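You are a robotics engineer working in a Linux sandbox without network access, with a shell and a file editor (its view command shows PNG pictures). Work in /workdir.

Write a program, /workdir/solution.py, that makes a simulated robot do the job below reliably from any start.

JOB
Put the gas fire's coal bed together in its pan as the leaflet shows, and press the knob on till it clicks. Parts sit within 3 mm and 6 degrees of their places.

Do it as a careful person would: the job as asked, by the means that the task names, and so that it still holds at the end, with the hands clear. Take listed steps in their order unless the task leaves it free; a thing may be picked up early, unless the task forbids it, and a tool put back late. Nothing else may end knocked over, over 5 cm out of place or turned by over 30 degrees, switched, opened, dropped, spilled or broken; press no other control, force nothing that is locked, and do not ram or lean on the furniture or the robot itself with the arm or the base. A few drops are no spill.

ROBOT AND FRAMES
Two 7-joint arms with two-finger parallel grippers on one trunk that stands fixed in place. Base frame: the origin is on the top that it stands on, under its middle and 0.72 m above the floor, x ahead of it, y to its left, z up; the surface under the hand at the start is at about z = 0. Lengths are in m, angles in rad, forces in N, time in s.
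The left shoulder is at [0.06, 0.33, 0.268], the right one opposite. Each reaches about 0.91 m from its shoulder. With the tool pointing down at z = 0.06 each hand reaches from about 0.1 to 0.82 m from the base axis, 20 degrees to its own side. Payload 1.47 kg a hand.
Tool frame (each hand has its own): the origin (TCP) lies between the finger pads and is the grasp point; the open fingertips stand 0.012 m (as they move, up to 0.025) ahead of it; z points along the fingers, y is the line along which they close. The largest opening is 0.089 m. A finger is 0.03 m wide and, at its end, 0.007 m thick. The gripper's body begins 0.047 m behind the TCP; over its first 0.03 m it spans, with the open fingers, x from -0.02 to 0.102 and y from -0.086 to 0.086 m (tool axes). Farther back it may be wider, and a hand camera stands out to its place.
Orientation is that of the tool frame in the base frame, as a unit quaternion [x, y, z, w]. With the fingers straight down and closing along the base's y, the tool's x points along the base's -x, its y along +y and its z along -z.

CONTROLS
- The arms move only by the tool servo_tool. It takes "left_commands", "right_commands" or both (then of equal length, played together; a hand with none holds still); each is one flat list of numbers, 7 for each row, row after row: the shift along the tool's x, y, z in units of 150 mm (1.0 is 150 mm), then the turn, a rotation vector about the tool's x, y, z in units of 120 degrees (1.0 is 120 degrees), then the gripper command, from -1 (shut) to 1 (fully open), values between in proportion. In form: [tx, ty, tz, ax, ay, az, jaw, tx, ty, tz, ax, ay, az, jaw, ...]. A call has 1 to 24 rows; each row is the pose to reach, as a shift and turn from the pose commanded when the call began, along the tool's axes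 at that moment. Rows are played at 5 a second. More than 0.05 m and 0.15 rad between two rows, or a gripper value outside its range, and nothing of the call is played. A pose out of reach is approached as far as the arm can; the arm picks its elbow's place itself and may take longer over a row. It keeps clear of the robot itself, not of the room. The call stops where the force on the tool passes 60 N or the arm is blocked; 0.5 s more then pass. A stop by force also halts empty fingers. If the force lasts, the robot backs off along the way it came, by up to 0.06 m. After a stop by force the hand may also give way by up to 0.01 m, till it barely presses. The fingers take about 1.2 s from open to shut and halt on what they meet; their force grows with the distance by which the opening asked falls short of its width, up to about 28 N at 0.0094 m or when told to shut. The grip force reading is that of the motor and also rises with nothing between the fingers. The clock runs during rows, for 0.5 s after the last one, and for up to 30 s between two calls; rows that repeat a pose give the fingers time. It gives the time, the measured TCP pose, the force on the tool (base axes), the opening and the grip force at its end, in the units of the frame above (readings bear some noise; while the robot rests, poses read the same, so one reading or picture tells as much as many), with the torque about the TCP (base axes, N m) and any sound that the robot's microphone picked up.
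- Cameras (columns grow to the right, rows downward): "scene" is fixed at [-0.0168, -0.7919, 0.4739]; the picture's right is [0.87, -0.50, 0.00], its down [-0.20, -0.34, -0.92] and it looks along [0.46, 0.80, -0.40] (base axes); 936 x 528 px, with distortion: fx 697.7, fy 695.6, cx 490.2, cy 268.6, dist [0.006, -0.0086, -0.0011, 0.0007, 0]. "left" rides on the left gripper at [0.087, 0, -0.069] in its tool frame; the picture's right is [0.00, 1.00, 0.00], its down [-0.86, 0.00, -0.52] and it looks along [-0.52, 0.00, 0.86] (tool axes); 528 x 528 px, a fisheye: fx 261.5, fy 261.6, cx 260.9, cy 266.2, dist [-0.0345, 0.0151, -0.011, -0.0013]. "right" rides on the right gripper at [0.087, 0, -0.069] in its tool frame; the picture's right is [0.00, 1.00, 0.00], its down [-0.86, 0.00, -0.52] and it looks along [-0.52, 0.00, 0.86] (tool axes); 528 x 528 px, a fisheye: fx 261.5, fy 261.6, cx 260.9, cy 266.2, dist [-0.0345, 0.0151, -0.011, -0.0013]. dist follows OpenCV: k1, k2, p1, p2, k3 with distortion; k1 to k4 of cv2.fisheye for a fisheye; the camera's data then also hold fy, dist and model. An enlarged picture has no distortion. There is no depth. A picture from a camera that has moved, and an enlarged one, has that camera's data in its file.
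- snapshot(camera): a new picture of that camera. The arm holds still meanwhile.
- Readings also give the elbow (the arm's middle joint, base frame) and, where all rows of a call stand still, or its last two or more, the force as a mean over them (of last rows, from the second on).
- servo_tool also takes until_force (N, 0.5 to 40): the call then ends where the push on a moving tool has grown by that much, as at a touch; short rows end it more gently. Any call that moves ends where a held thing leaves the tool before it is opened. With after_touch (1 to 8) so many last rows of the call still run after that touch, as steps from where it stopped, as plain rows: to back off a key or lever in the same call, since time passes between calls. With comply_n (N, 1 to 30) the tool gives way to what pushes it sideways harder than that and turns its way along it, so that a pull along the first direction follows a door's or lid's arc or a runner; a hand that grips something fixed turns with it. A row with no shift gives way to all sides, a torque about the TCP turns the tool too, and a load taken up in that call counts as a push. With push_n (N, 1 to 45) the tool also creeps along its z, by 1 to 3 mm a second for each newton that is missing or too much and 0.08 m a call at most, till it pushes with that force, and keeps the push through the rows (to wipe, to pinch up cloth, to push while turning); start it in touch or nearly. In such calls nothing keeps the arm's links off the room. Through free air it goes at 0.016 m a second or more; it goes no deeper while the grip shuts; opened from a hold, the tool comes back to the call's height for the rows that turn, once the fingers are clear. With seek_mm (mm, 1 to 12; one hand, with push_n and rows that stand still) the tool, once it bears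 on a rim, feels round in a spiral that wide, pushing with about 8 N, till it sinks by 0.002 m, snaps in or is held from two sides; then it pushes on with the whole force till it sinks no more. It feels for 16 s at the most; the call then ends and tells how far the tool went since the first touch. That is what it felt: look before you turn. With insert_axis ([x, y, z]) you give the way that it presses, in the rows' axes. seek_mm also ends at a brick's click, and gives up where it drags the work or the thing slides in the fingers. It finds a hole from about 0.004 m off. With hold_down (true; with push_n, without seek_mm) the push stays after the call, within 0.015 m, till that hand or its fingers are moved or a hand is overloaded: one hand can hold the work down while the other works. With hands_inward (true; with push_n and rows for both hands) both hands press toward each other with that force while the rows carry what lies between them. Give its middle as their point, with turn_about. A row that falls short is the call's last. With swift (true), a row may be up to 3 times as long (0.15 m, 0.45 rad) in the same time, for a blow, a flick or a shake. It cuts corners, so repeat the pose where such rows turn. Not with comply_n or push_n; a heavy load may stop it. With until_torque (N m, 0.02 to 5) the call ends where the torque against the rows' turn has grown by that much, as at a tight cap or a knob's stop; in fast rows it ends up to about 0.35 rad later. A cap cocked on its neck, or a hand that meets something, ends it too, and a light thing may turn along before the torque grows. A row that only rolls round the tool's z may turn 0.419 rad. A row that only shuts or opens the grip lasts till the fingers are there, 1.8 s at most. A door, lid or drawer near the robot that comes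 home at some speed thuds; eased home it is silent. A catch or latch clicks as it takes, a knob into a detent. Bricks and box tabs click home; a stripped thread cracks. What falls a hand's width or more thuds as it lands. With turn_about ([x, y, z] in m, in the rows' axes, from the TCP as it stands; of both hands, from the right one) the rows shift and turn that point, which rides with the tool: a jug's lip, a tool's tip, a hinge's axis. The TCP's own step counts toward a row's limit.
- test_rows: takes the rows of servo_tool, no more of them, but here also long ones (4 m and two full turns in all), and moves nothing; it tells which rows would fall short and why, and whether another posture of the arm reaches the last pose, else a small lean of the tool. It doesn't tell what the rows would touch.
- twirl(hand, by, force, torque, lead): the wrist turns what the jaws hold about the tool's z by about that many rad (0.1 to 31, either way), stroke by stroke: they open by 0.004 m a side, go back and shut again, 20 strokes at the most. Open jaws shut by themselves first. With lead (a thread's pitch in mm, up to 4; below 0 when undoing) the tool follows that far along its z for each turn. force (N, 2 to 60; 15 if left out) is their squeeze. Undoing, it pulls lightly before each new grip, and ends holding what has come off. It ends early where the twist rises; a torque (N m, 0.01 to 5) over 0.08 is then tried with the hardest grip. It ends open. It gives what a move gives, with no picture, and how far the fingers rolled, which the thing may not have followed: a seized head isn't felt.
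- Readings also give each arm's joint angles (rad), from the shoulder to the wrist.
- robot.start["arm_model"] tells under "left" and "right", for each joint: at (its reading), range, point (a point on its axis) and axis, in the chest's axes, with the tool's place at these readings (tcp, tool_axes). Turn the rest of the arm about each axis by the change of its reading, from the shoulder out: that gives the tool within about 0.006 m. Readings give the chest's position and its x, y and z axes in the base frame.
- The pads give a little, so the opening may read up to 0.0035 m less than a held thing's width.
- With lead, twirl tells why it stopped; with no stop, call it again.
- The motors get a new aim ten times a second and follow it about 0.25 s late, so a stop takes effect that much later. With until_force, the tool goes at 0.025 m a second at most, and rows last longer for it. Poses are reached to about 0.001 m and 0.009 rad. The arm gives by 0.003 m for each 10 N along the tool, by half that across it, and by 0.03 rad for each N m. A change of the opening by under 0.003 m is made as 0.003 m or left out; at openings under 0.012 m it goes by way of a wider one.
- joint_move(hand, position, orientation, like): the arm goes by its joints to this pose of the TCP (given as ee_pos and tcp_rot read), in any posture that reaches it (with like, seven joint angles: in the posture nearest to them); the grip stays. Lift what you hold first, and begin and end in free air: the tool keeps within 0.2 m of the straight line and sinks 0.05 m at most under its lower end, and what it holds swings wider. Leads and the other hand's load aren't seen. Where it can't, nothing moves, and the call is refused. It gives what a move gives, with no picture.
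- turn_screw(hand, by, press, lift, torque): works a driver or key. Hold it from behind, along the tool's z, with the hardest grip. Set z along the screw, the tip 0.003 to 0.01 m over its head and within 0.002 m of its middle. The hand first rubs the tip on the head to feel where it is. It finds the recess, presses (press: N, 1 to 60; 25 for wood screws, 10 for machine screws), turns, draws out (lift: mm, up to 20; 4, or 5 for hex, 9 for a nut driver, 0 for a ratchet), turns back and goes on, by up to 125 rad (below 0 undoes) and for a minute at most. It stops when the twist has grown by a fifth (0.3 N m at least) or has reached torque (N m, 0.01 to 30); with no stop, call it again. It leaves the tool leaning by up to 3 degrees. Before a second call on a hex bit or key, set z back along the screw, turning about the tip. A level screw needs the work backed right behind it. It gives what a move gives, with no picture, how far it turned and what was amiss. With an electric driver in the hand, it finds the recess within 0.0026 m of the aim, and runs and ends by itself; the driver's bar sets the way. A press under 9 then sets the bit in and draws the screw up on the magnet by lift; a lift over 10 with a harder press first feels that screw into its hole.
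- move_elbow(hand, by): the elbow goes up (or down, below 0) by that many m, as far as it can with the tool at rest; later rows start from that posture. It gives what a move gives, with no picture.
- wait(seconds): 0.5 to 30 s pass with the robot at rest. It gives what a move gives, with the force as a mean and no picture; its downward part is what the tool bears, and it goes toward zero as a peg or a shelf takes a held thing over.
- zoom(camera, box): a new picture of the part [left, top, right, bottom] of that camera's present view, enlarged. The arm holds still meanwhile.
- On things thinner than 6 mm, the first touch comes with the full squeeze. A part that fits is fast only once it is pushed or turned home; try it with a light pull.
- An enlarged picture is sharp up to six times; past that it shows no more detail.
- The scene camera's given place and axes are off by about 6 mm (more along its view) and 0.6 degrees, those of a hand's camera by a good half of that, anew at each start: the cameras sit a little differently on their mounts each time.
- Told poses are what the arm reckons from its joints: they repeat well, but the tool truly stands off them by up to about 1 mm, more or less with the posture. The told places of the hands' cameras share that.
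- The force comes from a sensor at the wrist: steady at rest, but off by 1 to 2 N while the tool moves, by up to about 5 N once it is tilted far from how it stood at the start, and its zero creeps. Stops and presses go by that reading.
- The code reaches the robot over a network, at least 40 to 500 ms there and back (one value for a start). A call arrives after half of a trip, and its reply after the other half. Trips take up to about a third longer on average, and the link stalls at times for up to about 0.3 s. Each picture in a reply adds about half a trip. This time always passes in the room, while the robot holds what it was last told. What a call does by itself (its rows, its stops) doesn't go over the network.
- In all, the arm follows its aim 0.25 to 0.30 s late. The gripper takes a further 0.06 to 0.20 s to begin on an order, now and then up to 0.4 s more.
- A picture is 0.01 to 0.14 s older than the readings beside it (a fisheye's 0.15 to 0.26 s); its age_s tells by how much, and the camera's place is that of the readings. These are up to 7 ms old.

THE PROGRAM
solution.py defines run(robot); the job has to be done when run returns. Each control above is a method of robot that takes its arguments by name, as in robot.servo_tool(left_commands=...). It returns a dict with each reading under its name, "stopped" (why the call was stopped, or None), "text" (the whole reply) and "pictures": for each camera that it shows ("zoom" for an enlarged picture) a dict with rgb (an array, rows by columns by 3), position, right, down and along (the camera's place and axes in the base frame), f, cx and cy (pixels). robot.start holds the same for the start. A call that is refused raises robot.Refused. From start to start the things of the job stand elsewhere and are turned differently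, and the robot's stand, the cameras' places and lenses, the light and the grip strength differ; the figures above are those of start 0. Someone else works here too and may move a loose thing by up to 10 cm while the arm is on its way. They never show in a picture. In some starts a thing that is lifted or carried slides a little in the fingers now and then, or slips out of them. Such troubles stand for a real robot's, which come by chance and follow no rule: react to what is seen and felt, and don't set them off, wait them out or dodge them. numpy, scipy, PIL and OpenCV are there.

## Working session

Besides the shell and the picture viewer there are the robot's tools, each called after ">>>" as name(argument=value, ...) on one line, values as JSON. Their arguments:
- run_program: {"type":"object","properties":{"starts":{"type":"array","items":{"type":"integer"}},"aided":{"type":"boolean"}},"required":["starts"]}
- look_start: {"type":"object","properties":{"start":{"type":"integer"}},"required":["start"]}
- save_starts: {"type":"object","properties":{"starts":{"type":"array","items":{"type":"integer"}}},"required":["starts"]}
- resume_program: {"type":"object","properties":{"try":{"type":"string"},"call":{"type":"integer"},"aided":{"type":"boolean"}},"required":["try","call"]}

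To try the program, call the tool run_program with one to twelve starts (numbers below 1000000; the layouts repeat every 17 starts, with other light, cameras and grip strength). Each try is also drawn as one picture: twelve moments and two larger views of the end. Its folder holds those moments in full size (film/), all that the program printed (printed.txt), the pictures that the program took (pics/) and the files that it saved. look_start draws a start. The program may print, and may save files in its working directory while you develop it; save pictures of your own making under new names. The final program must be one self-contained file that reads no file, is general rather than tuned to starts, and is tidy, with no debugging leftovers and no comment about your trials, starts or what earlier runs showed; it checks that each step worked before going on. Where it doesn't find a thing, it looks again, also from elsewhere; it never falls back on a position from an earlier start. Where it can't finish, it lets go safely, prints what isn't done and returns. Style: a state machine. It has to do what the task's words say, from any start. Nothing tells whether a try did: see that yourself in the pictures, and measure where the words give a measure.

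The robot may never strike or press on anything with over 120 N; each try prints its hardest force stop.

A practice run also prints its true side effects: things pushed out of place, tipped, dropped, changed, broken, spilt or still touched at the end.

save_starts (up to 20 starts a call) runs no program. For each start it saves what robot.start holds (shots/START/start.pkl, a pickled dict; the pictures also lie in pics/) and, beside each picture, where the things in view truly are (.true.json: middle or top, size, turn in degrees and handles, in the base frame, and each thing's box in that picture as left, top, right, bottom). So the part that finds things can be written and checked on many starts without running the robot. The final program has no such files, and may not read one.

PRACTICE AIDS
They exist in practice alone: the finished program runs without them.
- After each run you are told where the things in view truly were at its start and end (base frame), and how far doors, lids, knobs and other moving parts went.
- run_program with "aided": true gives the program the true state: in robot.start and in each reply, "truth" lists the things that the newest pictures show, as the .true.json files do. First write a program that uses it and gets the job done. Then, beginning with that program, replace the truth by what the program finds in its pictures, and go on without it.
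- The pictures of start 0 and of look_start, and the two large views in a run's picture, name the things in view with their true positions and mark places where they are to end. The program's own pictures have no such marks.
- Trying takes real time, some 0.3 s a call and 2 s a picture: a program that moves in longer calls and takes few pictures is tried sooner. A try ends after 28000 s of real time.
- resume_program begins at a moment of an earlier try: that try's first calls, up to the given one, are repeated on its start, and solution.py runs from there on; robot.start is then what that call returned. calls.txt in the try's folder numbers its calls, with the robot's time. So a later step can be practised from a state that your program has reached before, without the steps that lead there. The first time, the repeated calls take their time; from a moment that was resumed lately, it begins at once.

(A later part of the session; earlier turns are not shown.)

```bash
cd /workdir && cat src/d_find.py src/e_arm.py
```

```text
# ---------------------------------------------------------------- finding things

GRAIN, MAP_HALF = 0.002, 1.2
EDGE_SAMPLES = 110
BLANK, CLEAR_EDGE = 0.3, 0.62
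PLAIN, SURE, GOOD, FAIR, FAINT = 0.8, 0.68, 0.52, 0.42, 0.25

# How far a thing may be from where it is thought to be: shifts and turns along and about x, y and z.
RESTING = np.array([8, 8, 1.5, 0.1, 0.1, 150]) * MM
LOOSE = np.array([8, 8, 8, 120, 120, 150]) * MM
IN_HAND = np.array([3, 1, 9, 15, 110, 15]) * MM
IN_SEAT = np.array([1.5, 1.5, 1.0, 4, 4, 20]) * MM
PAN_DRIFT = np.array([2, 2, 1.5, 2, 2, 8]) * MM


def likeness(colours, paints):
    """How well colours match one of these paints, from 0 to 1."""
    off = np.min([(((colours - mean) / spread) ** 2).sum(axis=-1) for mean, spread in paints], axis=0)
    return 1 / (1 + (off / 6) ** 2)


def screens_for(view, thing, others):
    """What may hide parts of a thing in a view: the hand, and other things near the line of sight."""
    eye, back = view.camera[:3, 3], inv(view.camera)
    screens = [(hand_screen(mm(view.opening)), back @ view.tool)]
    sight = unit(thing.middle - eye)
    for other in others:
        if np.linalg.norm(np.cross(other.middle - eye, sight)) < other.kind.radius + thing.kind.radius:
            screens.append((other.kind.shape, back @ other.pose))
    return screens


def paint_match(view, thing, screens):
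    """How well the picture has the thing's colour where it should be, and the share of it that is in view."""
    points = apply(inv(view.camera) @ thing.pose, thing.kind.inner)
    uv = view.project(points)
    seen = view.shows(uv) & (points[:, 2] > 0.01)
    for shape, relative in screens:
        seen &= ~shape.hides(inv(relative)[:3, 3], apply(inv(relative), points))
    if not seen.any():
        return 0.0, 0.0
    return float(likeness(view.sample(uv[None, seen])[0], thing.kind.paints).mean()), float(seen.mean())


def refine(views, thing, others, spread=RESTING, reaches=(8, 4, 2, 1.5), by_paint=1.0):
    """The thing moved to where its edges match the views best. Its colour counts `by_paint` in its score."""
    def moved(x):
        return nudged(thing.pose, x, thing.middle)

    if not views:
        return Thing(thing.kind, thing.pose)
    sightings = [Sighting(view, thing.kind.shape, lambda x, back=inv(view.camera): back @ moved(x),
                          screens_for(view, thing, others)) for view in views]
    fit = Fit(sightings, spread, reaches)
    found = Thing(thing.kind, moved(fit.x))
    paint, share = np.array([paint_match(s.view, found, s.screens) for s in sightings]).T
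    painted = min(1.0, 1.4 * (paint @ share) / (share.sum() + 1e-9)) * min(1.0, 3 * share.sum())
    found.score = fit.score * (1 - by_paint * (1 - painted))
    return found


def best_of(views, guesses, others, spread=RESTING, reaches=(5, 3, 1.5), by_paint=0.6):
    fits = (refine(views, guess, others, spread, reaches, by_paint) for guess in guesses)
    return max(fits, key=lambda thing: thing.score)


def round_about(views, thing, others):
    """The best match of a thing that stands on the table, sought on all sides of where it seems to be."""
    for radius in (40, 20, 10):
        starts = [Thing(thing.kind, shifted(thing.pose, step)) for step in ring(radius, 0, n=6)]
        thing = best_of(views, [thing] + starts, others, RESTING * (2, 2, 1, 1, 1, 1), (12, 6, 3, 1.5), 1.0)
    return thing


def borne_out(views, thing, others, weigh):
    """How much more of some of a thing's edges the views bear out than they would on a blank face."""
    total = 0.0
    for view in views:
        sighting = Sighting(view, thing.kind.shape, lambda x, v=view: inv(v.camera) @ thing.pose,
                            screens_for(view, thing, others))
        sighting.measure(None, 2 * MM)
        if len(sighting.edges):
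            total += (sighting.match(None, 1.2 * MM)[1] - BLANK) @ weigh(sighting.edges)
    return total


def holes_seen(views, support, others):
    return borne_out(views, support, others, lambda edges: edges[:, 12])


def lengthwise(views, thing, others, spread):
    """A part's long edges match just as well where it is not. Gives it at the place along them that matches best."""
    def ends_seen(part):
        return borne_out(views, part, others, lambda edges: edges[:, 13] * (np.abs(edges[:, 3:6] @ along) < 0.9))

    if not thing.kind.turns:
        return thing
    along = np.eye(3)[thing.kind.half_size.argmax()]
    rivals = [refine(views, Thing(thing.kind, thing.pose @ pose(step * along)), others, spread, (7, 3, 1.5), 0.6)
              for step in np.arange(-0.1, 0.105, 0.01)]
    better = [rival for rival in rivals if rival.score > 1.1 * thing.score and ends_seen(rival) > ends_seen(thing)]
    return max(better, key=lambda rival: rival.score, default=thing)


def rolled_right(views, thing, others):
    """The support is square across, so only its holes tell which of its faces is which."""
    if thing.kind is not SUPPORT:
        return thing
    rolls = [Thing(SUPPORT, thing.pose @ nudged(pose(), np.r_[0, 0, 0, turn, 0, 0], SUPPORT.middle), thing.score)
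             for turn in np.radians(range(0, 360, 90))]
    return max(rolls, key=lambda roll: holes_seen(views, roll, others) + roll.pose[2, 2])


def spun(thing, count=18):
    """A thing in several turns about the upright through its middle."""
    turns = np.outer(np.arange(count) * 2 * math.pi / count, (0, 0, 0, 0, 0, 1))
    return [Thing(thing.kind, nudged(thing.pose, turn, thing.middle)) for turn in turns]


def tumbled(views, thing, others):
    """The likeliest of all the ways in which a round part may have rolled over."""
    for turns in Rotation.random(2000, np.random.default_rng(0)).as_rotvec().reshape(5, -1, 3):
        starts = [Thing(thing.kind, nudged(thing.pose, np.r_[0, 0, 0, turn], thing.middle)) for turn in turns]
        rough = [refine(views, start, others, LOOSE * (1, 1, 1, 2, 2, 2), (3,)) for start in starts]
        rough.sort(key=lambda found: -found.score)
        thing = best_of(views, [thing] + rough[:24], others, LOOSE, (4, 3, 3, 2, 1.5))
        if thing.score > SURE:
            break
    return thing


def settled(thing, table):
    """The thing put level into its holder or onto the table, or just onto the table, where it nearly lies so."""
    kind, axes = thing.kind, np.vstack([thing.pose[:3, :3].T, -thing.pose[:3, :3].T])
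    upward, choices = axes[axes[:, 2].argmax()], [(thing.pose, table)]
    if upward[2] > math.cos(0.075):
        level = nudged(thing.pose, np.r_[0, 0, 0, np.cross(upward, UP)], thing.middle)
        floors = (HOLDER_FLOOR, 0.0) if kind in HOLDERS and lean_of(level) < 0.01 else (0.0,)
        choices = [(level, table + floor) for floor in floors] + choices
    for where, floor in choices:
        if abs(kind.lowest(where) - floor) < 0.005:
            return Thing(kind, kind.resting(where, floor), thing.score)
    return thing


def sighted_in_hand(view, kind, gripped, slide):
    """How far a held part has slid and tipped between the pads since it was gripped, and the score for that."""
    back = inv(view.camera) @ view.tool
    screens = [(hand_screen(mm(view.opening)), back)]
    by_wedge = kind is CHEEK and view.opening > 0.03
    spread = IN_HAND * ((3, 5, 1, 15, 1, 15) if by_wedge else 1 if kind.turns else (0.7, 1, 1, 3, 1, 8))
    sighting = Sighting(view, kind.shape, lambda x: back @ nudged(gripped, x, np.zeros(3)), screens)
    down = unit(-view.tool[2, :3] * (1, 0, 1))
    fits = [Fit([sighting], spread, (5, 3, 1.5, 1.5), slide)]
    if by_wedge:
        fits += [Fit([sighting], spread, (8, 5, 3, 1.5), (0, 0.018 * roll, 0, roll, 0, twist))
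                 for roll, twist in itertools.product(np.linspace(-0.3, 0.3, 5), repeat=2)]
    for pitches in ((0.0, -0.06, 0.06), np.arange(-0.6, 0.61, 0.08)):
        fits += [Fit([sighting], spread, (5, 3, 1.5, 1.5), np.r_[fall * down + pitch * pivot * UP, 0, pitch, 0])
                 for fall in (0, 0.005, 0.01, 0.016, 0.024) for pitch in pitches
                 for pivot in ((0.0, 0.06) if 0 < abs(pitch) < 0.1 and kind.radius > 0.1 else (0.0,))]
        fit = max(fits, key=lambda f: f.score - 0.02 * np.linalg.norm(f.x / spread) + 15 * min(0.0, f.x[:3] @ down))
        if fit.score > 0.72:
            break
    part = Thing(kind, view.tool @ nudged(gripped, fit.x, np.zeros(3)))
    return fit.x, fit.score * min(1.0, 0.4 + 1.6 * paint_match(view, part, screens)[0])


def mount_by_fingers(views):
    """Where a camera sits on its hand, from the open fingers in its views."""
    sightings = [Sighting(view, open_fingers(), lambda x, v=view: inv(v.told @ pose(x)) @ v.tool) for view in views]
    fits = [Fit(sightings, (0.003, 0.003, 0.007), (5, 3, 1.5, 1), (0, 0, d * MM)) for d in (-14, -7, 0, 7, 14)]
    return pose(max(fits, key=lambda fit: fit.score).x)


def calibrate(views, pan, others):
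    """How a camera is turned on its hand and where the pan is, from views of the pan and of the open fingers."""
    def back(x, view):
        return inv(view.camera @ pose(x[6:9], x[9:12]))

    sightings = []
    for view in views:
        sightings += [Sighting(view, PAN.shape, lambda x, v=view: back(x, v) @ nudged(pan.pose, x, pan.middle),
                               screens_for(view, pan, others)),
                      Sighting(view, open_fingers(), lambda x, v=view: back(x, v) @ v.tool)]
    spread = np.array([5, 5, 5, 0.3, 0.3, 20, 1, 1, 1, 5, 5, 5]) * MM
    fit = max((Fit(sightings, spread, (first, 4, 3, 2, 1.5, 1.5)) for first in (12, 6)), key=lambda fit: fit.score)
    return pose(fit.x[6:9], fit.x[9:12]), Thing(PAN, nudged(pan.pose, fit.x, pan.middle), fit.score)


class Overhead:
    """A view redrawn on a level plane, with the direction of the edge at each place."""

    def __init__(self, view, height):
        self.view, self.eye = view, view.camera[:3, 3]
        self.height = min(height, self.eye[2] - 0.1)
        self.half = int(min(2.8 * (self.eye[2] - self.height), 0.56) / GRAIN)
        steps = np.arange(-self.half, self.half + 1) * GRAIN
        x, y = np.meshgrid(self.eye[0] + steps, self.eye[1] + steps)
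        ground = np.stack([x, y, np.full_like(x, self.height)], axis=-1)
        uv = view.project(apply(inv(view.camera), ground))
        self.colour = view.sample(uv)
        coarse = apply(inv(view.tool), ground[::3, ::3])
        hidden = hand_screen(mm(view.opening)).hides(apply(inv(view.tool), self.eye), coarse.reshape(-1, 3), 2 * MM)
        hidden = cv2.resize(hidden.reshape(coarse.shape[:2]).astype(np.uint8), x.shape) > 0
        self.seen = (view.shows(uv, 6) & ~hidden).astype(np.float32)
        gx, gy = (cv2.Sobel(self.colour, cv2.CV_32F, *d, scale=1 / 8) for d in ((1, 0), (0, 1)))
        xx, yy, xy = (gx * gx).sum(2), (gy * gy).sum(2), (gx * gy).sum(2)
        double_angle = cv2.merge([xx - yy, 2 * xy]) * (self.seen / (xx + yy + 0.035 ** 2))[..., None]
        double_angle = 1.6 * cv2.GaussianBlur(double_angle, (0, 0), 1.6)
        double_angle /= np.maximum(np.linalg.norm(double_angle, axis=2, keepdims=True), 1.0)
        self.edges = np.dstack([double_angle, self.seen])

    def sample(self, image, x, y, z):
        """The image's values for points given from the eye."""
        scale = float(self.height - self.eye[2]) / GRAIN / z
        return cv2.remap(image, x * scale + self.half, y * scale + self.half, cv2.INTER_NEAREST)

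    def match(self, kind, paint, places, T):
        """How well a thing at pose T, shifted to each of the places, matches the edges and its colour."""
        e = kind.shape.edges
        pick = np.searchsorted(np.cumsum(e[:, 13]), (np.arange(EDGE_SAMPLES) + 0.5) / EDGE_SAMPLES * e[:, 13].sum())
        point, along, face_a, face_b = (e[pick, i:i + 3] @ T[:3, :3].T for i in (0, 3, 6, 9))
        point, outline_only = point + T[:3, 3] - self.eye, e[pick, 12] > 0
        point, along, face_a, face_b, places = (a.astype(np.float32) for a in (point, along, face_a, face_b, places))
        a, b = (places @ face[:, :2].T + (point * face).sum(1) < 0 for face in (face_a, face_b))
        visible = (a != b) | (a & b & ~outline_only)
        x, y, z = places[:, :1] + point[:, 0], places[:, 1:] + point[:, 1], point[:, 2]
        u, v = along[:, 0] * z - x * along[:, 2], along[:, 1] * z - y * along[:, 2]
        found = self.sample(self.edges, x, y, z)
        agree = (found[..., 0] * (v * v - u * u) - 2 * found[..., 1] * u * v) / (u * u + v * v + 1e-9)
        weight = visible * np.where(a != b, np.float32(1.0), np.float32(0.5))
        edges = (agree * weight).sum(1) / np.maximum((found[..., 2] * weight).sum(1), 0.7 * weight.sum(1) + 1e-6)
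        inner = (apply(T, kind.inner) - self.eye).astype(np.float32)
        colour = self.sample(paint, places[:, :1] + inner[:, 0], places[:, 1:] + inner[:, 1], inner[:, 2])
        return edges * np.minimum(1.0, 0.25 + colour.mean(axis=1))

    def candidates(self, kind, rest, allowed, count):
        """The likeliest poses of a thing that lies like `rest`, at places for which `allowed` holds."""
        paint = (likeness(self.colour, kind.paints) * self.seen).astype(np.float32)
        rest = shifted(rest, -apply(rest, kind.middle) * (1, 1, 0))
        middle = apply(rest, kind.middle)
        pitch = 0.004 + 0.02 * kind.radius
        steps = np.arange(-self.half * GRAIN, self.half * GRAIN, pitch)
        x, y = np.meshgrid(self.eye[0] + steps, self.eye[1] + steps)
        near = cv2.GaussianBlur(paint, (0, 0), 0.15 * kind.radius / GRAIN)
        near = self.sample(near, *(np.float32(a) for a in (x - self.eye[0], y - self.eye[1], middle[2] - self.eye[2])))
        likely = (near > 0.2) & (np.hypot(x - self.eye[0], y - self.eye[1]) < 0.3 + 0.5 * kind.radius)
        places = np.c_[x[likely], y[likely]]
        places = places[allowed(np.c_[places, np.full(len(places), middle[2])])]
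        if not len(places):
            return []
        span = math.pi if kind.turns == 2 and abs(rest[2, 0]) < 0.1 and lean_of(rest) < 0.1 else 2 * math.pi
        turns = math.ceil(span * kind.radius / pitch / 1.5)
        poses = [flat(0, 0, 0, span * i / turns) @ rest for i in range(turns)]
        scores = np.array([self.match(kind, paint, places, T) for T in poses])
        found = []
        while len(found) < count and scores.max() > 0.2:
            turn, place = np.unravel_index(scores.argmax(), scores.shape)
            found.append(Thing(kind, shifted(poses[turn], (*places[place], 0)), float(scores.max())))
            similar = np.abs(wrap((np.arange(turns) - turn) * span / turns, span)) < (0.5 if kind.turns else 4)
            scores[np.ix_(similar, np.linalg.norm(places - places[place], axis=1) < 0.025)] = 0
        return found


def edge_map(overheads, height, screens):
    """The edges that the views show on the table's plane where these things don't hide it, summed up."""
    steps = np.arange(-MAP_HALF, MAP_HALF, GRAIN, dtype=np.float32)
    x, y = np.meshgrid(steps, steps)
    coarse, total = np.dstack([x, y, np.full_like(x, height)])[::6, ::6], 0.0
    for each in overheads:
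        seen = np.ones(coarse.shape[:2], np.float32)
        for thing in screens:
            eye, points = (apply(inv(thing.pose), p) for p in (each.eye, coarse.reshape(-1, 3)))
            seen[thing.kind.shape.hides(eye, points, 0.01).reshape(seen.shape)] = 0
        edges = each.sample(each.edges, *map(np.float32, (x - each.eye[0], y - each.eye[1], height - each.eye[2])))
        total += edges * cv2.resize(seen, x.shape)[..., None]
    return total


def table_edge(edges, height, heading, nearest, span):
    """The first long straight edge of the map toward a heading, as a frame whose x points off the table; or None.

    It is sought from the `nearest` distance on, and over a `span` from the right to the left of that heading."""
    distances, turns = np.arange(nearest, 1.0, GRAIN), np.radians(np.arange(-25, 25, 0.4))
    aside, scores = np.linspace(*span, 80), []
    for turn in turns:
        points = (distances[:, None] + aside * (1j - math.tan(turn))) * np.exp(1j * heading)
        x, y = (np.float32((a + MAP_HALF) / GRAIN) for a in (points.real, points.imag))
        found, twice = cv2.remap(edges, x, y, cv2.INTER_LINEAR).sum(axis=1), 2 * (heading + turn)
        scores.append(found[:, :2] @ (math.cos(twice), math.sin(twice)) / np.maximum(found[:, 2], len(aside)))
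    best, turn = np.max(scores, axis=0), np.argmax(scores, axis=0)
    first = np.argmax(best > max(CLEAR_EDGE, 0.8 * best.max()))
    first += best[first:first + 14].argmax()
    if best[first] > CLEAR_EDGE:
        return flat(0, 0, height, heading) @ flat(distances[first], 0, 0, turns[turn[first]])
    return None


def in_sight(view, thing):
    """Whether a view shows a thing from near enough to judge it."""
    seen = apply(inv(view.camera), thing.middle)
    return 0.02 < seen[2] and np.linalg.norm(seen) < 0.5 + thing.kind.radius and view.shows(view.project(seen), 10)


def collide(a, b):
    """Whether two things cannot both be where they are said to be."""
    if {a.kind, b.kind} in SOCKETS:
        return False
    return min(a.gap(apply(b.pose, b.kind.inner)), b.gap(apply(a.pose, a.kind.inner))) < -0.003


def turned_from(thing, where):
    """The angle by which a thing is turned from a pose, leaving out turns that make no difference."""
    step = inv(where) @ thing.pose
    if not thing.kind.turns:
        return lean_of(step)
    return math.hypot(lean_of(step), wrap(yaw_of(step), 2 * math.pi / thing.kind.turns))


def alike(a, b, distance=0.008, angle=0.15):
    return np.linalg.norm(a.middle - b.middle) < distance and turned_from(a, b.pose) < angle


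def in_place(thing, seat):
    """Whether a part is down in its seat, and within the job's 3 mm and 6 degrees with a little to spare."""
    step = thing.middle - apply(seat, thing.kind.middle)
    turned_little = turned_from(thing, seat) < math.radians(4 if thing.kind.turns else 5.5)
    return np.linalg.norm(step[:2]) < 2.8 * MM and abs(step[2]) < 0.45 * thing.kind.depth and turned_little


def colours_around(views, thing, table):
    """The colours that the views show on the table round a thing."""
    points = ring(mm(thing.kind.radius) + 25, 0, n=36) + (*thing.middle[:2], table)
    colours = []
    for view in views:
        uv = view.project(apply(inv(view.camera), points))
        back = inv(view.tool)
        seen = view.shows(uv) & ~hand_screen(mm(view.opening)).hides(apply(back, view.camera[:3, 3]), apply(back, points))
        colours.append(view.sample(uv[None])[0][seen])
    return np.vstack(colours)


# ---------------------------------------------------------------- the arms

ROW_SHIFT, ROW_TURN = 0.04, 0.13
ROWS_PER_CALL = 20
WRIST_BACK, WRIST_OFFSET = 0.247, 0.076
ARM_SHORTEST, ARM_LONGEST, MOST_TWIST = 0.1, 0.642, 2.75

# Points of the hand, each with the distance that the robot likes to keep between it and an arm's column.
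KNUCKLES = np.array([(x, side * y, z, room) for side in (-1, 1)
                     for x, y, z, room in ((0, 0.045, 0.02, 0.095), (0.01, 0.04, -0.07, 0.12))])
PARKED_JOINTS = [-1.0, -0.6, 0.0, 2.25, 0.0, 1.45, 0.0]


def between(a, b, share):
    turn = pose(rotvec=share * rotvec_of(inv(a) @ b))
    return shifted(a @ turn, share * (b[:3, 3] - a[:3, 3]))


def apart(a, b):
    """Distance and angle between two poses."""
    return np.linalg.norm(a[:3, 3] - b[:3, 3]), np.linalg.norm(rotvec_of(inv(a) @ b))


def line(a, b, step=ROW_SHIFT):
    distance, angle = apart(a, b)
    n = max(1, math.ceil(max(distance / step, angle / ROW_TURN)))
    return [between(a, b, (i + 1) / n) for i in range(n)]


class Arm:
    """One arm: its readings, the pose it was last told to take, and the calls that move it."""

    def __init__(self, robot, readings, name):
        self.robot, self.readings, self.name = robot, readings, name
        self.side = 1 if name == "left" else -1
        firsts = np.array([robot.start["arm_model"][each]["point"][0] for each in ("left", "right")])
        self.shoulders = robot.start["chest position"] + firsts @ robot.start["chest axes"]
        self.shoulder = self.shoulders[int(name == "right")]
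        self.aim = self.tool
        self.order = self.opening
        self.mount = np.eye(4)
        self.grey = np.zeros(3)
        self.heard, self.bumped = [], False
        self.load, self.gripped, self.slide = None, np.eye(4), np.zeros(6)
        self.parked = self.placed([0.3, self.side, 0.34, 0, 0, 0])

    def read(self, key):
        return self.readings[f"{self.name}_{key}"]

    @property
    def tool(self):
        return pose(self.read("ee_pos"), Rotation.from_quat(self.read("tcp_rot")).as_rotvec())

    @property
    def opening(self):
        return float(np.clip(self.read("grip_width"), 0, FULL_OPENING))

    @property
    def in_hand(self):
        """The pose of the load in the tool's frame."""
        return nudged(self.gripped, self.slide, np.zeros(3))

    @property
    def holding(self):
        return self.order == 0 and self.opening > 0.004

    def call(self, control, **arguments):
        reply = getattr(self.robot, control)(**arguments)
        self.readings.update(reply)
        if reply.get("heard"):
            self.heard.append(str(reply["heard"]))
        return reply

    def rows(self, poses):
        jaw = 2 * self.order / FULL_OPENING - 1
        numbers, turn = [], np.zeros(3)
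        for step in (inv(self.aim) @ p for p in poses):
            short = rotvec_of(step)
            turn = min((short, short - 2 * math.pi * unit(short)), key=lambda r: np.linalg.norm(r - turn))
            numbers += [*step[:3, 3] / 0.15, *turn / math.radians(120), jaw]
        return {f"{self.name}_commands": [float(n) for n in numbers]}

    def play(self, poses, **options):
        """Go through the poses. Tells whether the last one was reached. After a bump the arm always feels its way."""
        if self.bumped and not options:
            options = {"until_force": 15}
        for first in range(0, len(poses), ROWS_PER_CALL):
            chunk = poses[first:first + ROWS_PER_CALL]
            reply = self.call("servo_tool", **self.rows(chunk), **options)
            self.bumped |= any(word in (reply["stopped"] or "") for word in ("limit", "blocked"))
            distance, angle = apart(chunk[-1], self.tool)
            self.aim = chunk[-1] if distance < 0.9 * MM and angle < 0.007 else self.tool
            if reply["stopped"] or distance > 8 * MM or angle > 0.06:
                return False
        return True

    def move(self, target, step=ROW_SHIFT, **options):
        return self.play(line(self.aim, target, step), **options)

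    def grip(self, opening):
        self.order = min(opening, FULL_OPENING)
        self.call("servo_tool", **self.rows([self.aim]))

    def unwind(self):
        """Go by the joints to the parking pose, with the elbow up."""
        try:
            self.call("joint_move", hand=self.name, position=self.parked[:3, 3].tolist(), like=PARKED_JOINTS,
                      orientation=Rotation.from_matrix(self.parked[:3, :3]).as_quat().tolist())
        except self.robot.Refused:
            return
        self.aim = self.tool

    def rest(self, seconds=0.5):
        self.call("wait", seconds=seconds)

    def can_follow(self, *legs):
        """Ask the robot whether it can go through these lists of poses; it moves nothing."""
        spare = (24 - 2 * len(legs)) / sum(len(leg) for leg in legs)
        poses = [leg[i] for leg in legs
                 for i in np.unique(np.linspace(0, len(leg) - 1, 2 + int(spare * len(leg))).round().astype(int))]
        try:
            return "fall short" not in self.robot.test_rows(**self.rows(poses))["text"]
        except self.robot.Refused:
            return False

    def polar(self, T):
        """A pose as radius, bearing and height from the shoulder, the hand's tilt and its twist."""
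        x, y = T[:2, 3] - self.shoulder[:2]
        bearing = math.atan2(y, x)
        local = flat(0, 0, 0, -bearing) @ T @ TOOL_DOWN
        tilt = unit(np.cross(UP, local[:3, 2])) * lean_of(local)
        twist = yaw_of(pose(rotvec=-tilt) @ local)
        if abs(twist) > MOST_TWIST + 0.1:
            wrist = self.side * self.read("joint angles")[6]
            twist = wrist + wrap(twist - wrist)
        return np.r_[math.hypot(x, y), bearing, T[2, 3], tilt[:2], twist]

    def placed(self, polar):
        radius, bearing, height, tilt_x, tilt_y, twist = polar
        hand = pose((radius, 0, height), (tilt_x, tilt_y, 0)) @ flat(0, 0, 0, twist) @ TOOL_DOWN
        return flat(*self.shoulder[:2], 0, bearing) @ hand

    def sweep(self, corners):
        """Poses along polar corners, near enough to each other to be rows."""
        poses = []
        for a, b in zip(corners, corners[1:]):
            d = np.abs(b - a)
            length = math.hypot(d[0], d[2], d[1] * max(a[0], b[0]))
            angle = abs(b[1] + b[5] - a[1] - a[5]) + math.hypot(d[3], d[4]) + 0.6 * d[1]
            n = math.ceil(max(length / ROW_SHIFT, angle / ROW_TURN) - 1e-6)
            poses += [self.placed(a + (b - a) * (i + 1) / n) for i in range(n)]
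        return poses

    def stretch(self, T):
        """How far the wrist is from the shoulder with the tool at T."""
        wrist = T[:3, 3] - WRIST_BACK * T[:3, 2] - self.shoulder
        along = wrist @ T[:3, 2]
        return math.hypot(along, np.linalg.norm(wrist - along * T[:3, 2]) - WRIST_OFFSET)

    def from_column(self, T, back=WRIST_BACK):
        """How far the wrist, or another point behind the TCP, is from the arm's column with the tool at T."""
        return np.linalg.norm((backed(T, back)[:3, 3] - self.shoulder)[:2])

    def lifted(self, T, height):
        """The pose after a lift from T: straight up, or along the tool where the arm's own column is in the way."""
        roomy = self.from_column(T) > 0.23 and self.from_column(T, 0.0) > 0.13
        return raised(T, height) if roomy else backed(T, height / -T[2, 2])

    def strain(self, T):
        """How awkward a pose is for this arm; infinite where it is out of reach."""
        stretch, from_column, (_, bearing, _, _, _, twist) = self.stretch(T), self.from_column(T), self.polar(T)
        too_twisted = abs(twist) > MOST_TWIST or abs(bearing) > 2.3
        if not ARM_SHORTEST < stretch < ARM_LONGEST or from_column < 0.175 or too_twisted:
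            return math.inf
        knuckles = apply(T, KNUCKLES[:, :3]) - self.shoulders[:, None]
        lacking = KNUCKLES[:, 3] - np.linalg.norm(knuckles[..., :2], axis=2)
        cramped = max(0.0, (0.22 - from_column) / 0.012, lacking.max() / 0.004)
        far = max(0.0, stretch - 0.55) / 0.05
        return cramped ** 2 + far ** 2 + (twist / 1.8) ** 4 + max(0.0, -self.side * bearing - 0.9) * 2

    def look(self):
        """A picture of the hand's camera, taken at rest."""
        self.rest()
        picture = self.robot.snapshot(camera=self.name)["pictures"][self.name]
        return View(picture, self, self.tool, self.opening)
```

```bash
cd /workdir && cat src/f_plan.py
```

```text
# ---------------------------------------------------------------- keeping clear

HIGHEST, CRUISE, CLEAR, NARROW, MARGIN = 0.42, 0.15, 0.025, 0.004, 0.002
LOOK_BACK = 0.07

COLUMN = Kind("column", Shape().solid(np.vstack([ring(64, -20, n=12), ring(64, 12, n=12)]), 0.0)
              .solid(np.vstack([ring(46, z, n=12) for z in (0, 330)]), 0.0))
MAST = Kind("mast", Shape().solid(np.vstack([ring(50, z, n=12) for z in (0, 100)]), 0.0)
            .solid(np.vstack([ring(25, z, n=12) for z in (0, 700)]), 0.0))

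# The room to leave beyond the table's edges; and for each edge its heading, its least distance and its span.
NEIGHBOUR = Kind("things beside the table", Shape().solid(box((45, 500), (-900, 900), (-50, 180)), 0.0)
                 .solid(box((120, 500), (-900, 900), (0, 275)), 0.0))
WALL = Kind("wall", Shape().solid(box((-3, 500), (-1500, 1500), (-50, 1500)), 0.0))
BOUNDS = ((NEIGHBOUR, math.pi / 2, 0.34, (-0.7, -0.1)), (NEIGHBOUR, -math.pi / 2, 0.34, (0.1, 0.7)),
          (WALL, 0.0, 0.6, (-0.7, 0.7)))


@functools.lru_cache(maxsize=None)
def hand_kind(opening_mm):
    return Kind("hand", hand_shape(opening_mm))


def hand_at(T, opening):
    return Thing(hand_kind(mm(opening)), T)


def whole_hand(opening):
    return np.vstack(hand_points(mm(opening)))


def clearance(points, things):
    return min((thing.gap(points) for thing in things), default=1.0)


def wrist_touches(T, things):
    """Whether the wrist's motors, which may hang to any side of a leaning tool, can meet one of the things."""
    lean = math.hypot(*T[:2, 2])
    return lean > 0.5 and clearance(apply(T, ring(125 * lean, -mm(WRIST_BACK))), things) < 0.04 * lean


def crowding(T, opening, things, table, margin=MARGIN):
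    """The cost of coming to T along the tool and of rising from it; infinite where the hand would touch."""
    fingers, body = (apply(T, p) for p in hand_points(mm(opening)))
    if min(body[:, 2].min() - 0.006, fingers[:, 2].min() + 0.001) < table + margin or wrist_touches(T, things):
        return math.inf
    points = np.vstack([fingers, body])
    steps = [0.025 * UP] + [-back * T[:3, 2] for back in (0, 0.02, 0.045, LOOK_BACK)]
    gap = clearance(np.vstack([points + step for step in steps]), things)
    return math.inf if gap < margin else (max(0.0, 0.016 - gap) / 0.005) ** 2


def arches(arm, a, b, lowest):
    """Polar corners of ways from a to b that rise, go over and come down, the lowest first."""
    for height in np.arange(max(a[2], b[2], lowest), max(HIGHEST, a[2], b[2]) + 0.01, 0.03):
        for nearest, farthest in ((0.25 if abs(a[1] - b[1]) > 0.3 else 0.2, 1.0), (0.26, 0.5), (0.3, 0.36)):
            out, over = a.copy(), b.copy()
            for corner in (out, over):
                corner[0], corner[2] = np.clip(corner[0], nearest, farthest), height
                while arm.stretch(arm.placed(corner)) > ARM_LONGEST and corner[0] > 0.3:
                    corner[0] -= 0.005
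            yield [a, out, over, b]


def detours(a, b):
    """Polar corners of ways from a to b by other postures."""
    for radius, height, share in np.random.default_rng(0).uniform((0.28, 0.18, 0), (0.45, 0.36, 1), (24, 3)):
        out, over = (np.r_[radius, end[1], height, share * end[3:]] for end in (a, b))
        yield [a, out, over, b]


def withdrawals(arm, start, b, lowest):
    """Polar corners of ways to b that first go back along the tool, or straight up, and arch over from there."""
    for out in (backed(start, LOOK_BACK), raised(start, LOOK_BACK)):
        for corners in itertools.islice(arches(arm, arm.polar(out), b, lowest), 15):
            yield [arm.polar(start)] + corners


def routes(arm, start, end, points, things, table, lowest=0.0):
    """Ways from start to end on which these points of the tool keep clear of the things and the table."""
    def gaps(poses):
        moved = np.vstack([apply(T, points) for T in poses])
        return np.minimum([thing.gap(moved) for thing in things] + [moved[:, 2].min() - table], CLEAR)

    a, b, at_ends = arm.polar(start), arm.polar(end), gaps([start, end])
    needed, tight = at_ends - 0.2 * np.abs(at_ends) - 0.001, []
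    for ways in (arches(arm, a, b, lowest), withdrawals(arm, start, b, lowest), detours(a, b)):
        clear = 0
        for corners in ways:
            poses = arm.sweep(corners) or [end]
            passed = poses + [between(p, q, 0.5) for p, q in zip([start] + poses, poses)]
            far = [T for T in passed if min(apart(T, start)[0], apart(T, end)[0]) >= 0.05]
            least, midway = gaps(passed), gaps(far).min() if far else CLEAR
            if (least >= needed).all() and midway >= CLEAR:
                yield poses
                clear += 1
            elif (least >= np.minimum(needed, NARROW)).all() and midway >= NARROW:
                tight.append((-least.min() - midway, len(tight), poses))
            if clear == 4:
                break
    for _, _, poses in sorted(tight)[:4]:
        yield poses


def viewpoints(arm, target, distance, things, heading, slant):
    """Tool poses from which the hand's camera looks down on a point, or at a slant, the handiest first."""
    choices, twist = [], arm.polar(arm.aim)[5]
    for towards, lean, farther in itertools.product(np.radians(range(0, 360, 30)), (0.0, -0.3, 0.3), (0.0, 0.06)):
        T = tool_pose(target, towards, lean) @ pose((0.015 if slant else -0.07, 0, -distance - farther))
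        cost = arm.strain(T) + 3 * abs(lean - 0.3 * slant) + 20 * farther + 4 * abs(wrap(towards - heading))
        if cost < math.inf and clearance(apply(T, whole_hand(FULL_OPENING)), things) > CLEAR:
            choices.append((cost + 0.3 * abs(arm.polar(T)[5] - twist), len(choices), T))
    return [T for _, _, T in sorted(choices)]


# ---------------------------------------------------------------- choosing a grip and a goal

ROOMS_TO_GRIP = ((0.020, 0.0), (0.008, 3.0))
ROOM_TO_RELEASE = 0.010
STEEPEST = math.radians(66)
ROUNDABOUT, PER_TILT = 30.0, 16.0
MEETING_POINTS = ((0.33, 0.0, 0.21), (0.30, 0.0, 0.28))

Pick = collections.namedtuple("Pick", "cost thing arm grip opening")
Goal = collections.namedtuple("Goal", "cost way place taker", defaults=[None])


def cheapest(choices):
    return sorted((choice for choice in choices if choice.cost < math.inf), key=lambda choice: choice.cost)


def same_places(kind, where):
    """The poses in which a part fills the same place."""
    count = kind.turns or 24
    return [where @ flat(0, 0, 0, 2 * math.pi * i / count) for i in range(count)]


def varied(grip):
    for aside, back, pitch in itertools.product((0, -1, 1), (0, 1), (0, -1, 1)):
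        tool = grip.tool @ pose((0.006 * aside, 0, -0.004 * back), (0, 0.13 * pitch, 0))
        yield Grip(tool, grip.width, grip.cost + 3 * abs(aside) + 6 * back + abs(pitch))


def effort(arm, T):
    if lean_of(T @ TOOL_DOWN) > STEEPEST:
        return math.inf
    return max(arm.strain(T), arm.strain(backed(T, LOOK_BACK)))


class Planner:
    """Weighs the ways to bring a part to a seat: straight, by way of the other hand, or by way of the table.

    Without a seat the part is only to be put aside. Where it is `tight`, the hand may come up to other things, and
    slightly shifted and tipped grips are tried as well."""

    def __init__(self, scene, thing, seat, tight=False):
        self.scene, self.thing, self.kind, self.seat, self.tight = scene, thing, thing.kind, seat, tight
        self.others, self.table, self.margin = scene.others(thing), scene.table, 0.0 if tight else MARGIN
        self.placing_costs = {}

    def pick(self, arm, where, grip, others):
        T = where @ grip.tool
        cost = grip.cost + effort(arm, T)
        if cost == math.inf or crowding(T, grip.width, others, self.table, self.margin) == math.inf:
            return Pick(math.inf, self.thing, arm, grip, FULL_OPENING)
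        crowded, opening = min((crowding(T, opening, others, self.table, self.margin) + extra, opening)
                               for room, extra in ROOMS_TO_GRIP for opening in [min(grip.width + room, FULL_OPENING)])
        return Pick(cost + crowded, self.thing, arm, grip, opening)

    def placing(self, arm, place, grip):
        """The cost of having the part at a place and letting go of it there."""
        T = place @ grip.tool
        key = (arm.name, mm(grip.width), *(T.round(4).ravel() + 0.0))
        if key not in self.placing_costs:
            cost = effort(arm, T)
            if cost < math.inf:
                cost += crowding(T, grip.width + ROOM_TO_RELEASE, self.others, self.table, self.margin)
            self.placing_costs[key] = cost
        return self.placing_costs[key]

    def places(self):
        """The ways in which the part fits its seat, each with a cost.

        A coal is best put as the leaflet draws it, and a bar is best turned the shorter way, clockwise if in doubt."""
        def second_best(place):
            if self.kind.turns == 2:
                return math.cos(yaw_of(place) - yaw_of(self.thing.pose) + math.pi / 4) < 0
            return self.kind is COAL and apart(place, self.seat)[1] > 0.1

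        places = [] if self.seat is None else same_places(self.kind, self.seat)
        return [(place, 12.0 * second_best(place)) for place in places]

    def seatings(self, arm, grip):
        return cheapest(Goal(self.placing(arm, place, grip) + cost, "seat", place) for place, cost in self.places)

    def clear_of_others(self, place):
        return clearance(Thing(self.kind, place).surface, self.others)

    def passings(self, giver, grip):
        """Places in the air where both hands meet in a V and the other one takes the part for its seat."""
        taker, goals = self.scene.partner(giver), []
        for second in self.kind.grips:
            a, b = grip.tool[:3, 2], second.tool[:3, 2]
            onward = self.seatings(taker, second) if -0.6 < a @ b < 0.5 else []
            if not onward:
                continue
            level = pose(rotvec=Rotation.align_vectors([(0, -giver.side, 0), -UP], unit([a - b, a + b]))[0].as_rotvec())
            level = shifted(level, -apply(level, (grip.tool[:3, 3] + second.tool[:3, 3]) / 2))
            for point, yaw in itertools.product(MEETING_POINTS, (0.0, -0.4, 0.4)):
                place = flat(*point, yaw) @ level
                cost = ROUNDABOUT + onward[0].cost + self.placing(giver, place, grip) + 20 * point[2] + abs(yaw)
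                if cost < math.inf and self.clear_of_others(place) > CLEAR:
                    taking = self.pick(taker, place, second, self.others + [hand_at(place @ grip.tool, grip.width)])
                    cost += crowding(place @ grip.tool, grip.width + ROOM_TO_RELEASE,
                                     [hand_at(place @ second.tool, second.width)], self.table)
                    goals.append(Goal(cost + taking.cost, "hand", place, taking))
        return cheapest(goals)

    def landing(self, grip):
        """The pose nearest to upright in which the part can be put on the table in this grip, and its cost."""
        axis = grip.tool[:3, 2] - 0.001 * grip.tool[:3, 0]
        swing = unit(np.cross(UP, axis)) * math.acos(np.clip(-axis[2], -1, 1))
        for share in np.linspace(0, 1, 19):
            lie = self.kind.resting(pose(rotvec=share * swing), self.table)
            T = lie @ grip.tool
            if lean_of(T @ TOOL_DOWN) < STEEPEST - 0.05 and crowding(T, grip.width, [], self.table, self.margin) == 0:
                break
        topples = self.kind in HOLDERS and share > 0
        cost = ROUNDABOUT + 10 + PER_TILT * lean_of(lie) + 100 * topples
        return shifted(lie, -apply(lie, self.kind.middle) * (1, 1, 0)), cost

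    def spots(self):
        """Free places on the table, each with its cost: the best are roomy and handy for the arm by the seat."""
        aim = self.thing.middle if self.seat is None else self.seat[:3, 3]
        shoulder = min((arm.shoulder for arm in self.scene.arms), key=lambda point: np.linalg.norm(point - aim))
        spots = []
        for spot in self.scene.table_grid():
            room = clearance(np.array([[*spot, self.table + 0.02]]), self.others)
            cost = 120 * max(0.0, 0.08 + 0.6 * self.kind.radius - room) + 6 * np.linalg.norm(spot - self.thing.middle[:2])
            if room > 0.05:
                spots.append((cost + 25 * abs(np.linalg.norm(spot - shoulder[:2]) - 0.42), *spot))
        return sorted(spots)

    def set_downs(self, arm, grip):
        lie, landing = self.landing(grip)
        spots = [spot for spot in self.spots if 0.22 < np.linalg.norm(spot[1:] - arm.shoulder[:2]) < 0.66]
        rough = cheapest(Goal(landing + cost + effort(arm, place @ grip.tool), "table", place)
                         for cost, x, y in spots[:8] for yaw in np.radians(range(0, 360, 30))
                         for place in [flat(x, y, 0, yaw) @ lie])
        return cheapest(goal._replace(cost=goal.cost + self.placing(arm, goal.place, grip) + max(0.0, 10 - 200 * room))
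                        for goal in rough[:30] if (room := self.clear_of_others(goal.place)) > 0.015)

    def goals(self, arm, grip):
        """What an arm can do with the part in this grip, the best first."""
        straight = self.seatings(arm, grip)
        yield from (goal for goal in straight[:3] if goal.cost < ROUNDABOUT)
        yield from cheapest([goal for goal in straight[:3] if goal.cost >= ROUNDABOUT]
                            + self.passings(arm, grip)[:3] + self.set_downs(arm, grip)[:4])

    def picks(self):
        grips = self.kind.grips_at(self.thing.pose)
        if self.tight:
            grips = [other for grip in grips for other in varied(grip)]
        return cheapest(self.pick(arm, self.thing.pose, grip, self.others) for arm in self.scene.arms for grip in grips)

    def straight_moves(self):
        return [(pick, goal) for pick in self.picks for goal in self.seatings(pick.arm, pick.grip)[:1]]

    def roundabout_moves(self):
        picks, most = sorted(self.picks, key=lambda pick: pick.cost + self.landing(pick.grip)[1]), 20 if self.tight else 6
        picks = [pick for arm in self.scene.arms for pick in [pick for pick in picks if pick.arm is arm][:most]]
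        return [(pick, goal) for pick in picks
                for goal in self.passings(pick.arm, pick.grip)[:2] + self.set_downs(pick.arm, pick.grip)[:1]]

    def shifts(self):
        """Level shifts of the part that meet nothing, each with a cost: the best end in the open, off the robot."""
        now, found = self.clear_of_others(self.thing.pose), []
        for along in ring(1000, 0, n=24):
            for distance in np.arange(0.01, 0.125, 0.01):
                moved = Thing(self.kind, shifted(self.thing.pose, distance * along))
                room = self.clear_of_others(moved.pose)
                if room < min(now, NARROW) - MARGIN or not self.scene.over_table(moved.middle):
                    break
                cramped = max(0.0, 0.05 - room) + max(0.0, 0.26 - self.scene.from_robot(moved.middle))
                if distance > 0.025:
                    found.append((400 * cramped + 20 * abs(distance - 0.08), distance, *along))
        return sorted(found)

    def shoves(self):
        """Ways to push the part along with shut fingers, for where it can't be gripped."""
        thing, found = self.thing, []
        low = np.r_[thing.middle[:2], self.kind.lowest(thing.pose) + 0.004]
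        height = min(0.02, max(0.0, thing.middle[2] - low[2] - 0.01))
        best = {tuple(along): (cost, distance) for cost, distance, *along in reversed(self.shifts())}
        for (along, (cost, distance)), turn, lean in itertools.product(best.items(), range(4), (0.0, -0.26, -0.5, 0.26)):
            along, tips = np.array(along), low + (height + FINGER_HALF * abs(math.sin(lean))) * UP
            T = backed(tool_pose(tips, math.atan2(along[1], along[0]) + turn * math.pi / 2, lean), fingertip(0.0))
            while crowding(T, 0.0, [thing], -1.0, NARROW) == math.inf:
                T = shifted(T, -NARROW * along)
            way = [shifted(T, share * (distance + NARROW) * along) for share in np.linspace(0, 1, 5)]
            cost += max(crowding(each, 0.0, self.others, self.table) for each in way) + 6 * abs(lean) + 3 * (turn % 2 == 0)
            grip, goal = Grip(inv(thing.pose) @ T, 0.0, 0.0), Goal(cost, "shove", way[-1] @ inv(T) @ thing.pose)
            found += [(Pick(effort(arm, T) + effort(arm, way[-1]), thing, arm, grip, 0.0), goal) for arm in self.scene.arms]
        return sorted((move for move in found if move_cost(move) < math.inf), key=move_cost)[:24]


def presses(scene, knob):
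    """Ways to set shut fingers on the middle of the knob, the best first. Leaning ones touch it with their edge."""
    top, others, choices = apply(knob.pose, 2 * KNOB.middle), scene.others(knob), []
    for arm, heading, lean in itertools.product(scene.arms, np.radians(ALL_ROUND), (0.0, 0.2, 0.35)):
        T = tool_pose(top, heading, lean) @ pose((-0.9 * FINGER_HALF * (lean > 0), 0, -fingertip(0.0)))
        cost = arm.strain(T) + 20 * lean + (arm is not scene.active) + crowding(T, 0.0, others, scene.table)
        choices.append(Pick(cost, knob, arm, Grip(inv(knob.pose) @ T, 0.0, 0.0), 0.0))
    return cheapest(choices)


def move_cost(move):
    return move[0].cost + move[1].cost


def moves(scene, things, seat, tight=False):
    """Pairs of a pick and a goal for any of these parts, the best first."""
    planners, most = [Planner(scene, thing, seat, tight) for thing in things], 60 if tight else 24
    straight = sorted((move for planner in planners for move in planner.straight_moves()), key=move_cost)[:most]
    yield from (move for move in straight if move_cost(move) < ROUNDABOUT)
    yield from sorted([move for move in straight if move_cost(move) >= ROUNDABOUT]
                      + [move for planner in planners for move in planner.roundabout_moves()], key=move_cost)[:most]
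```

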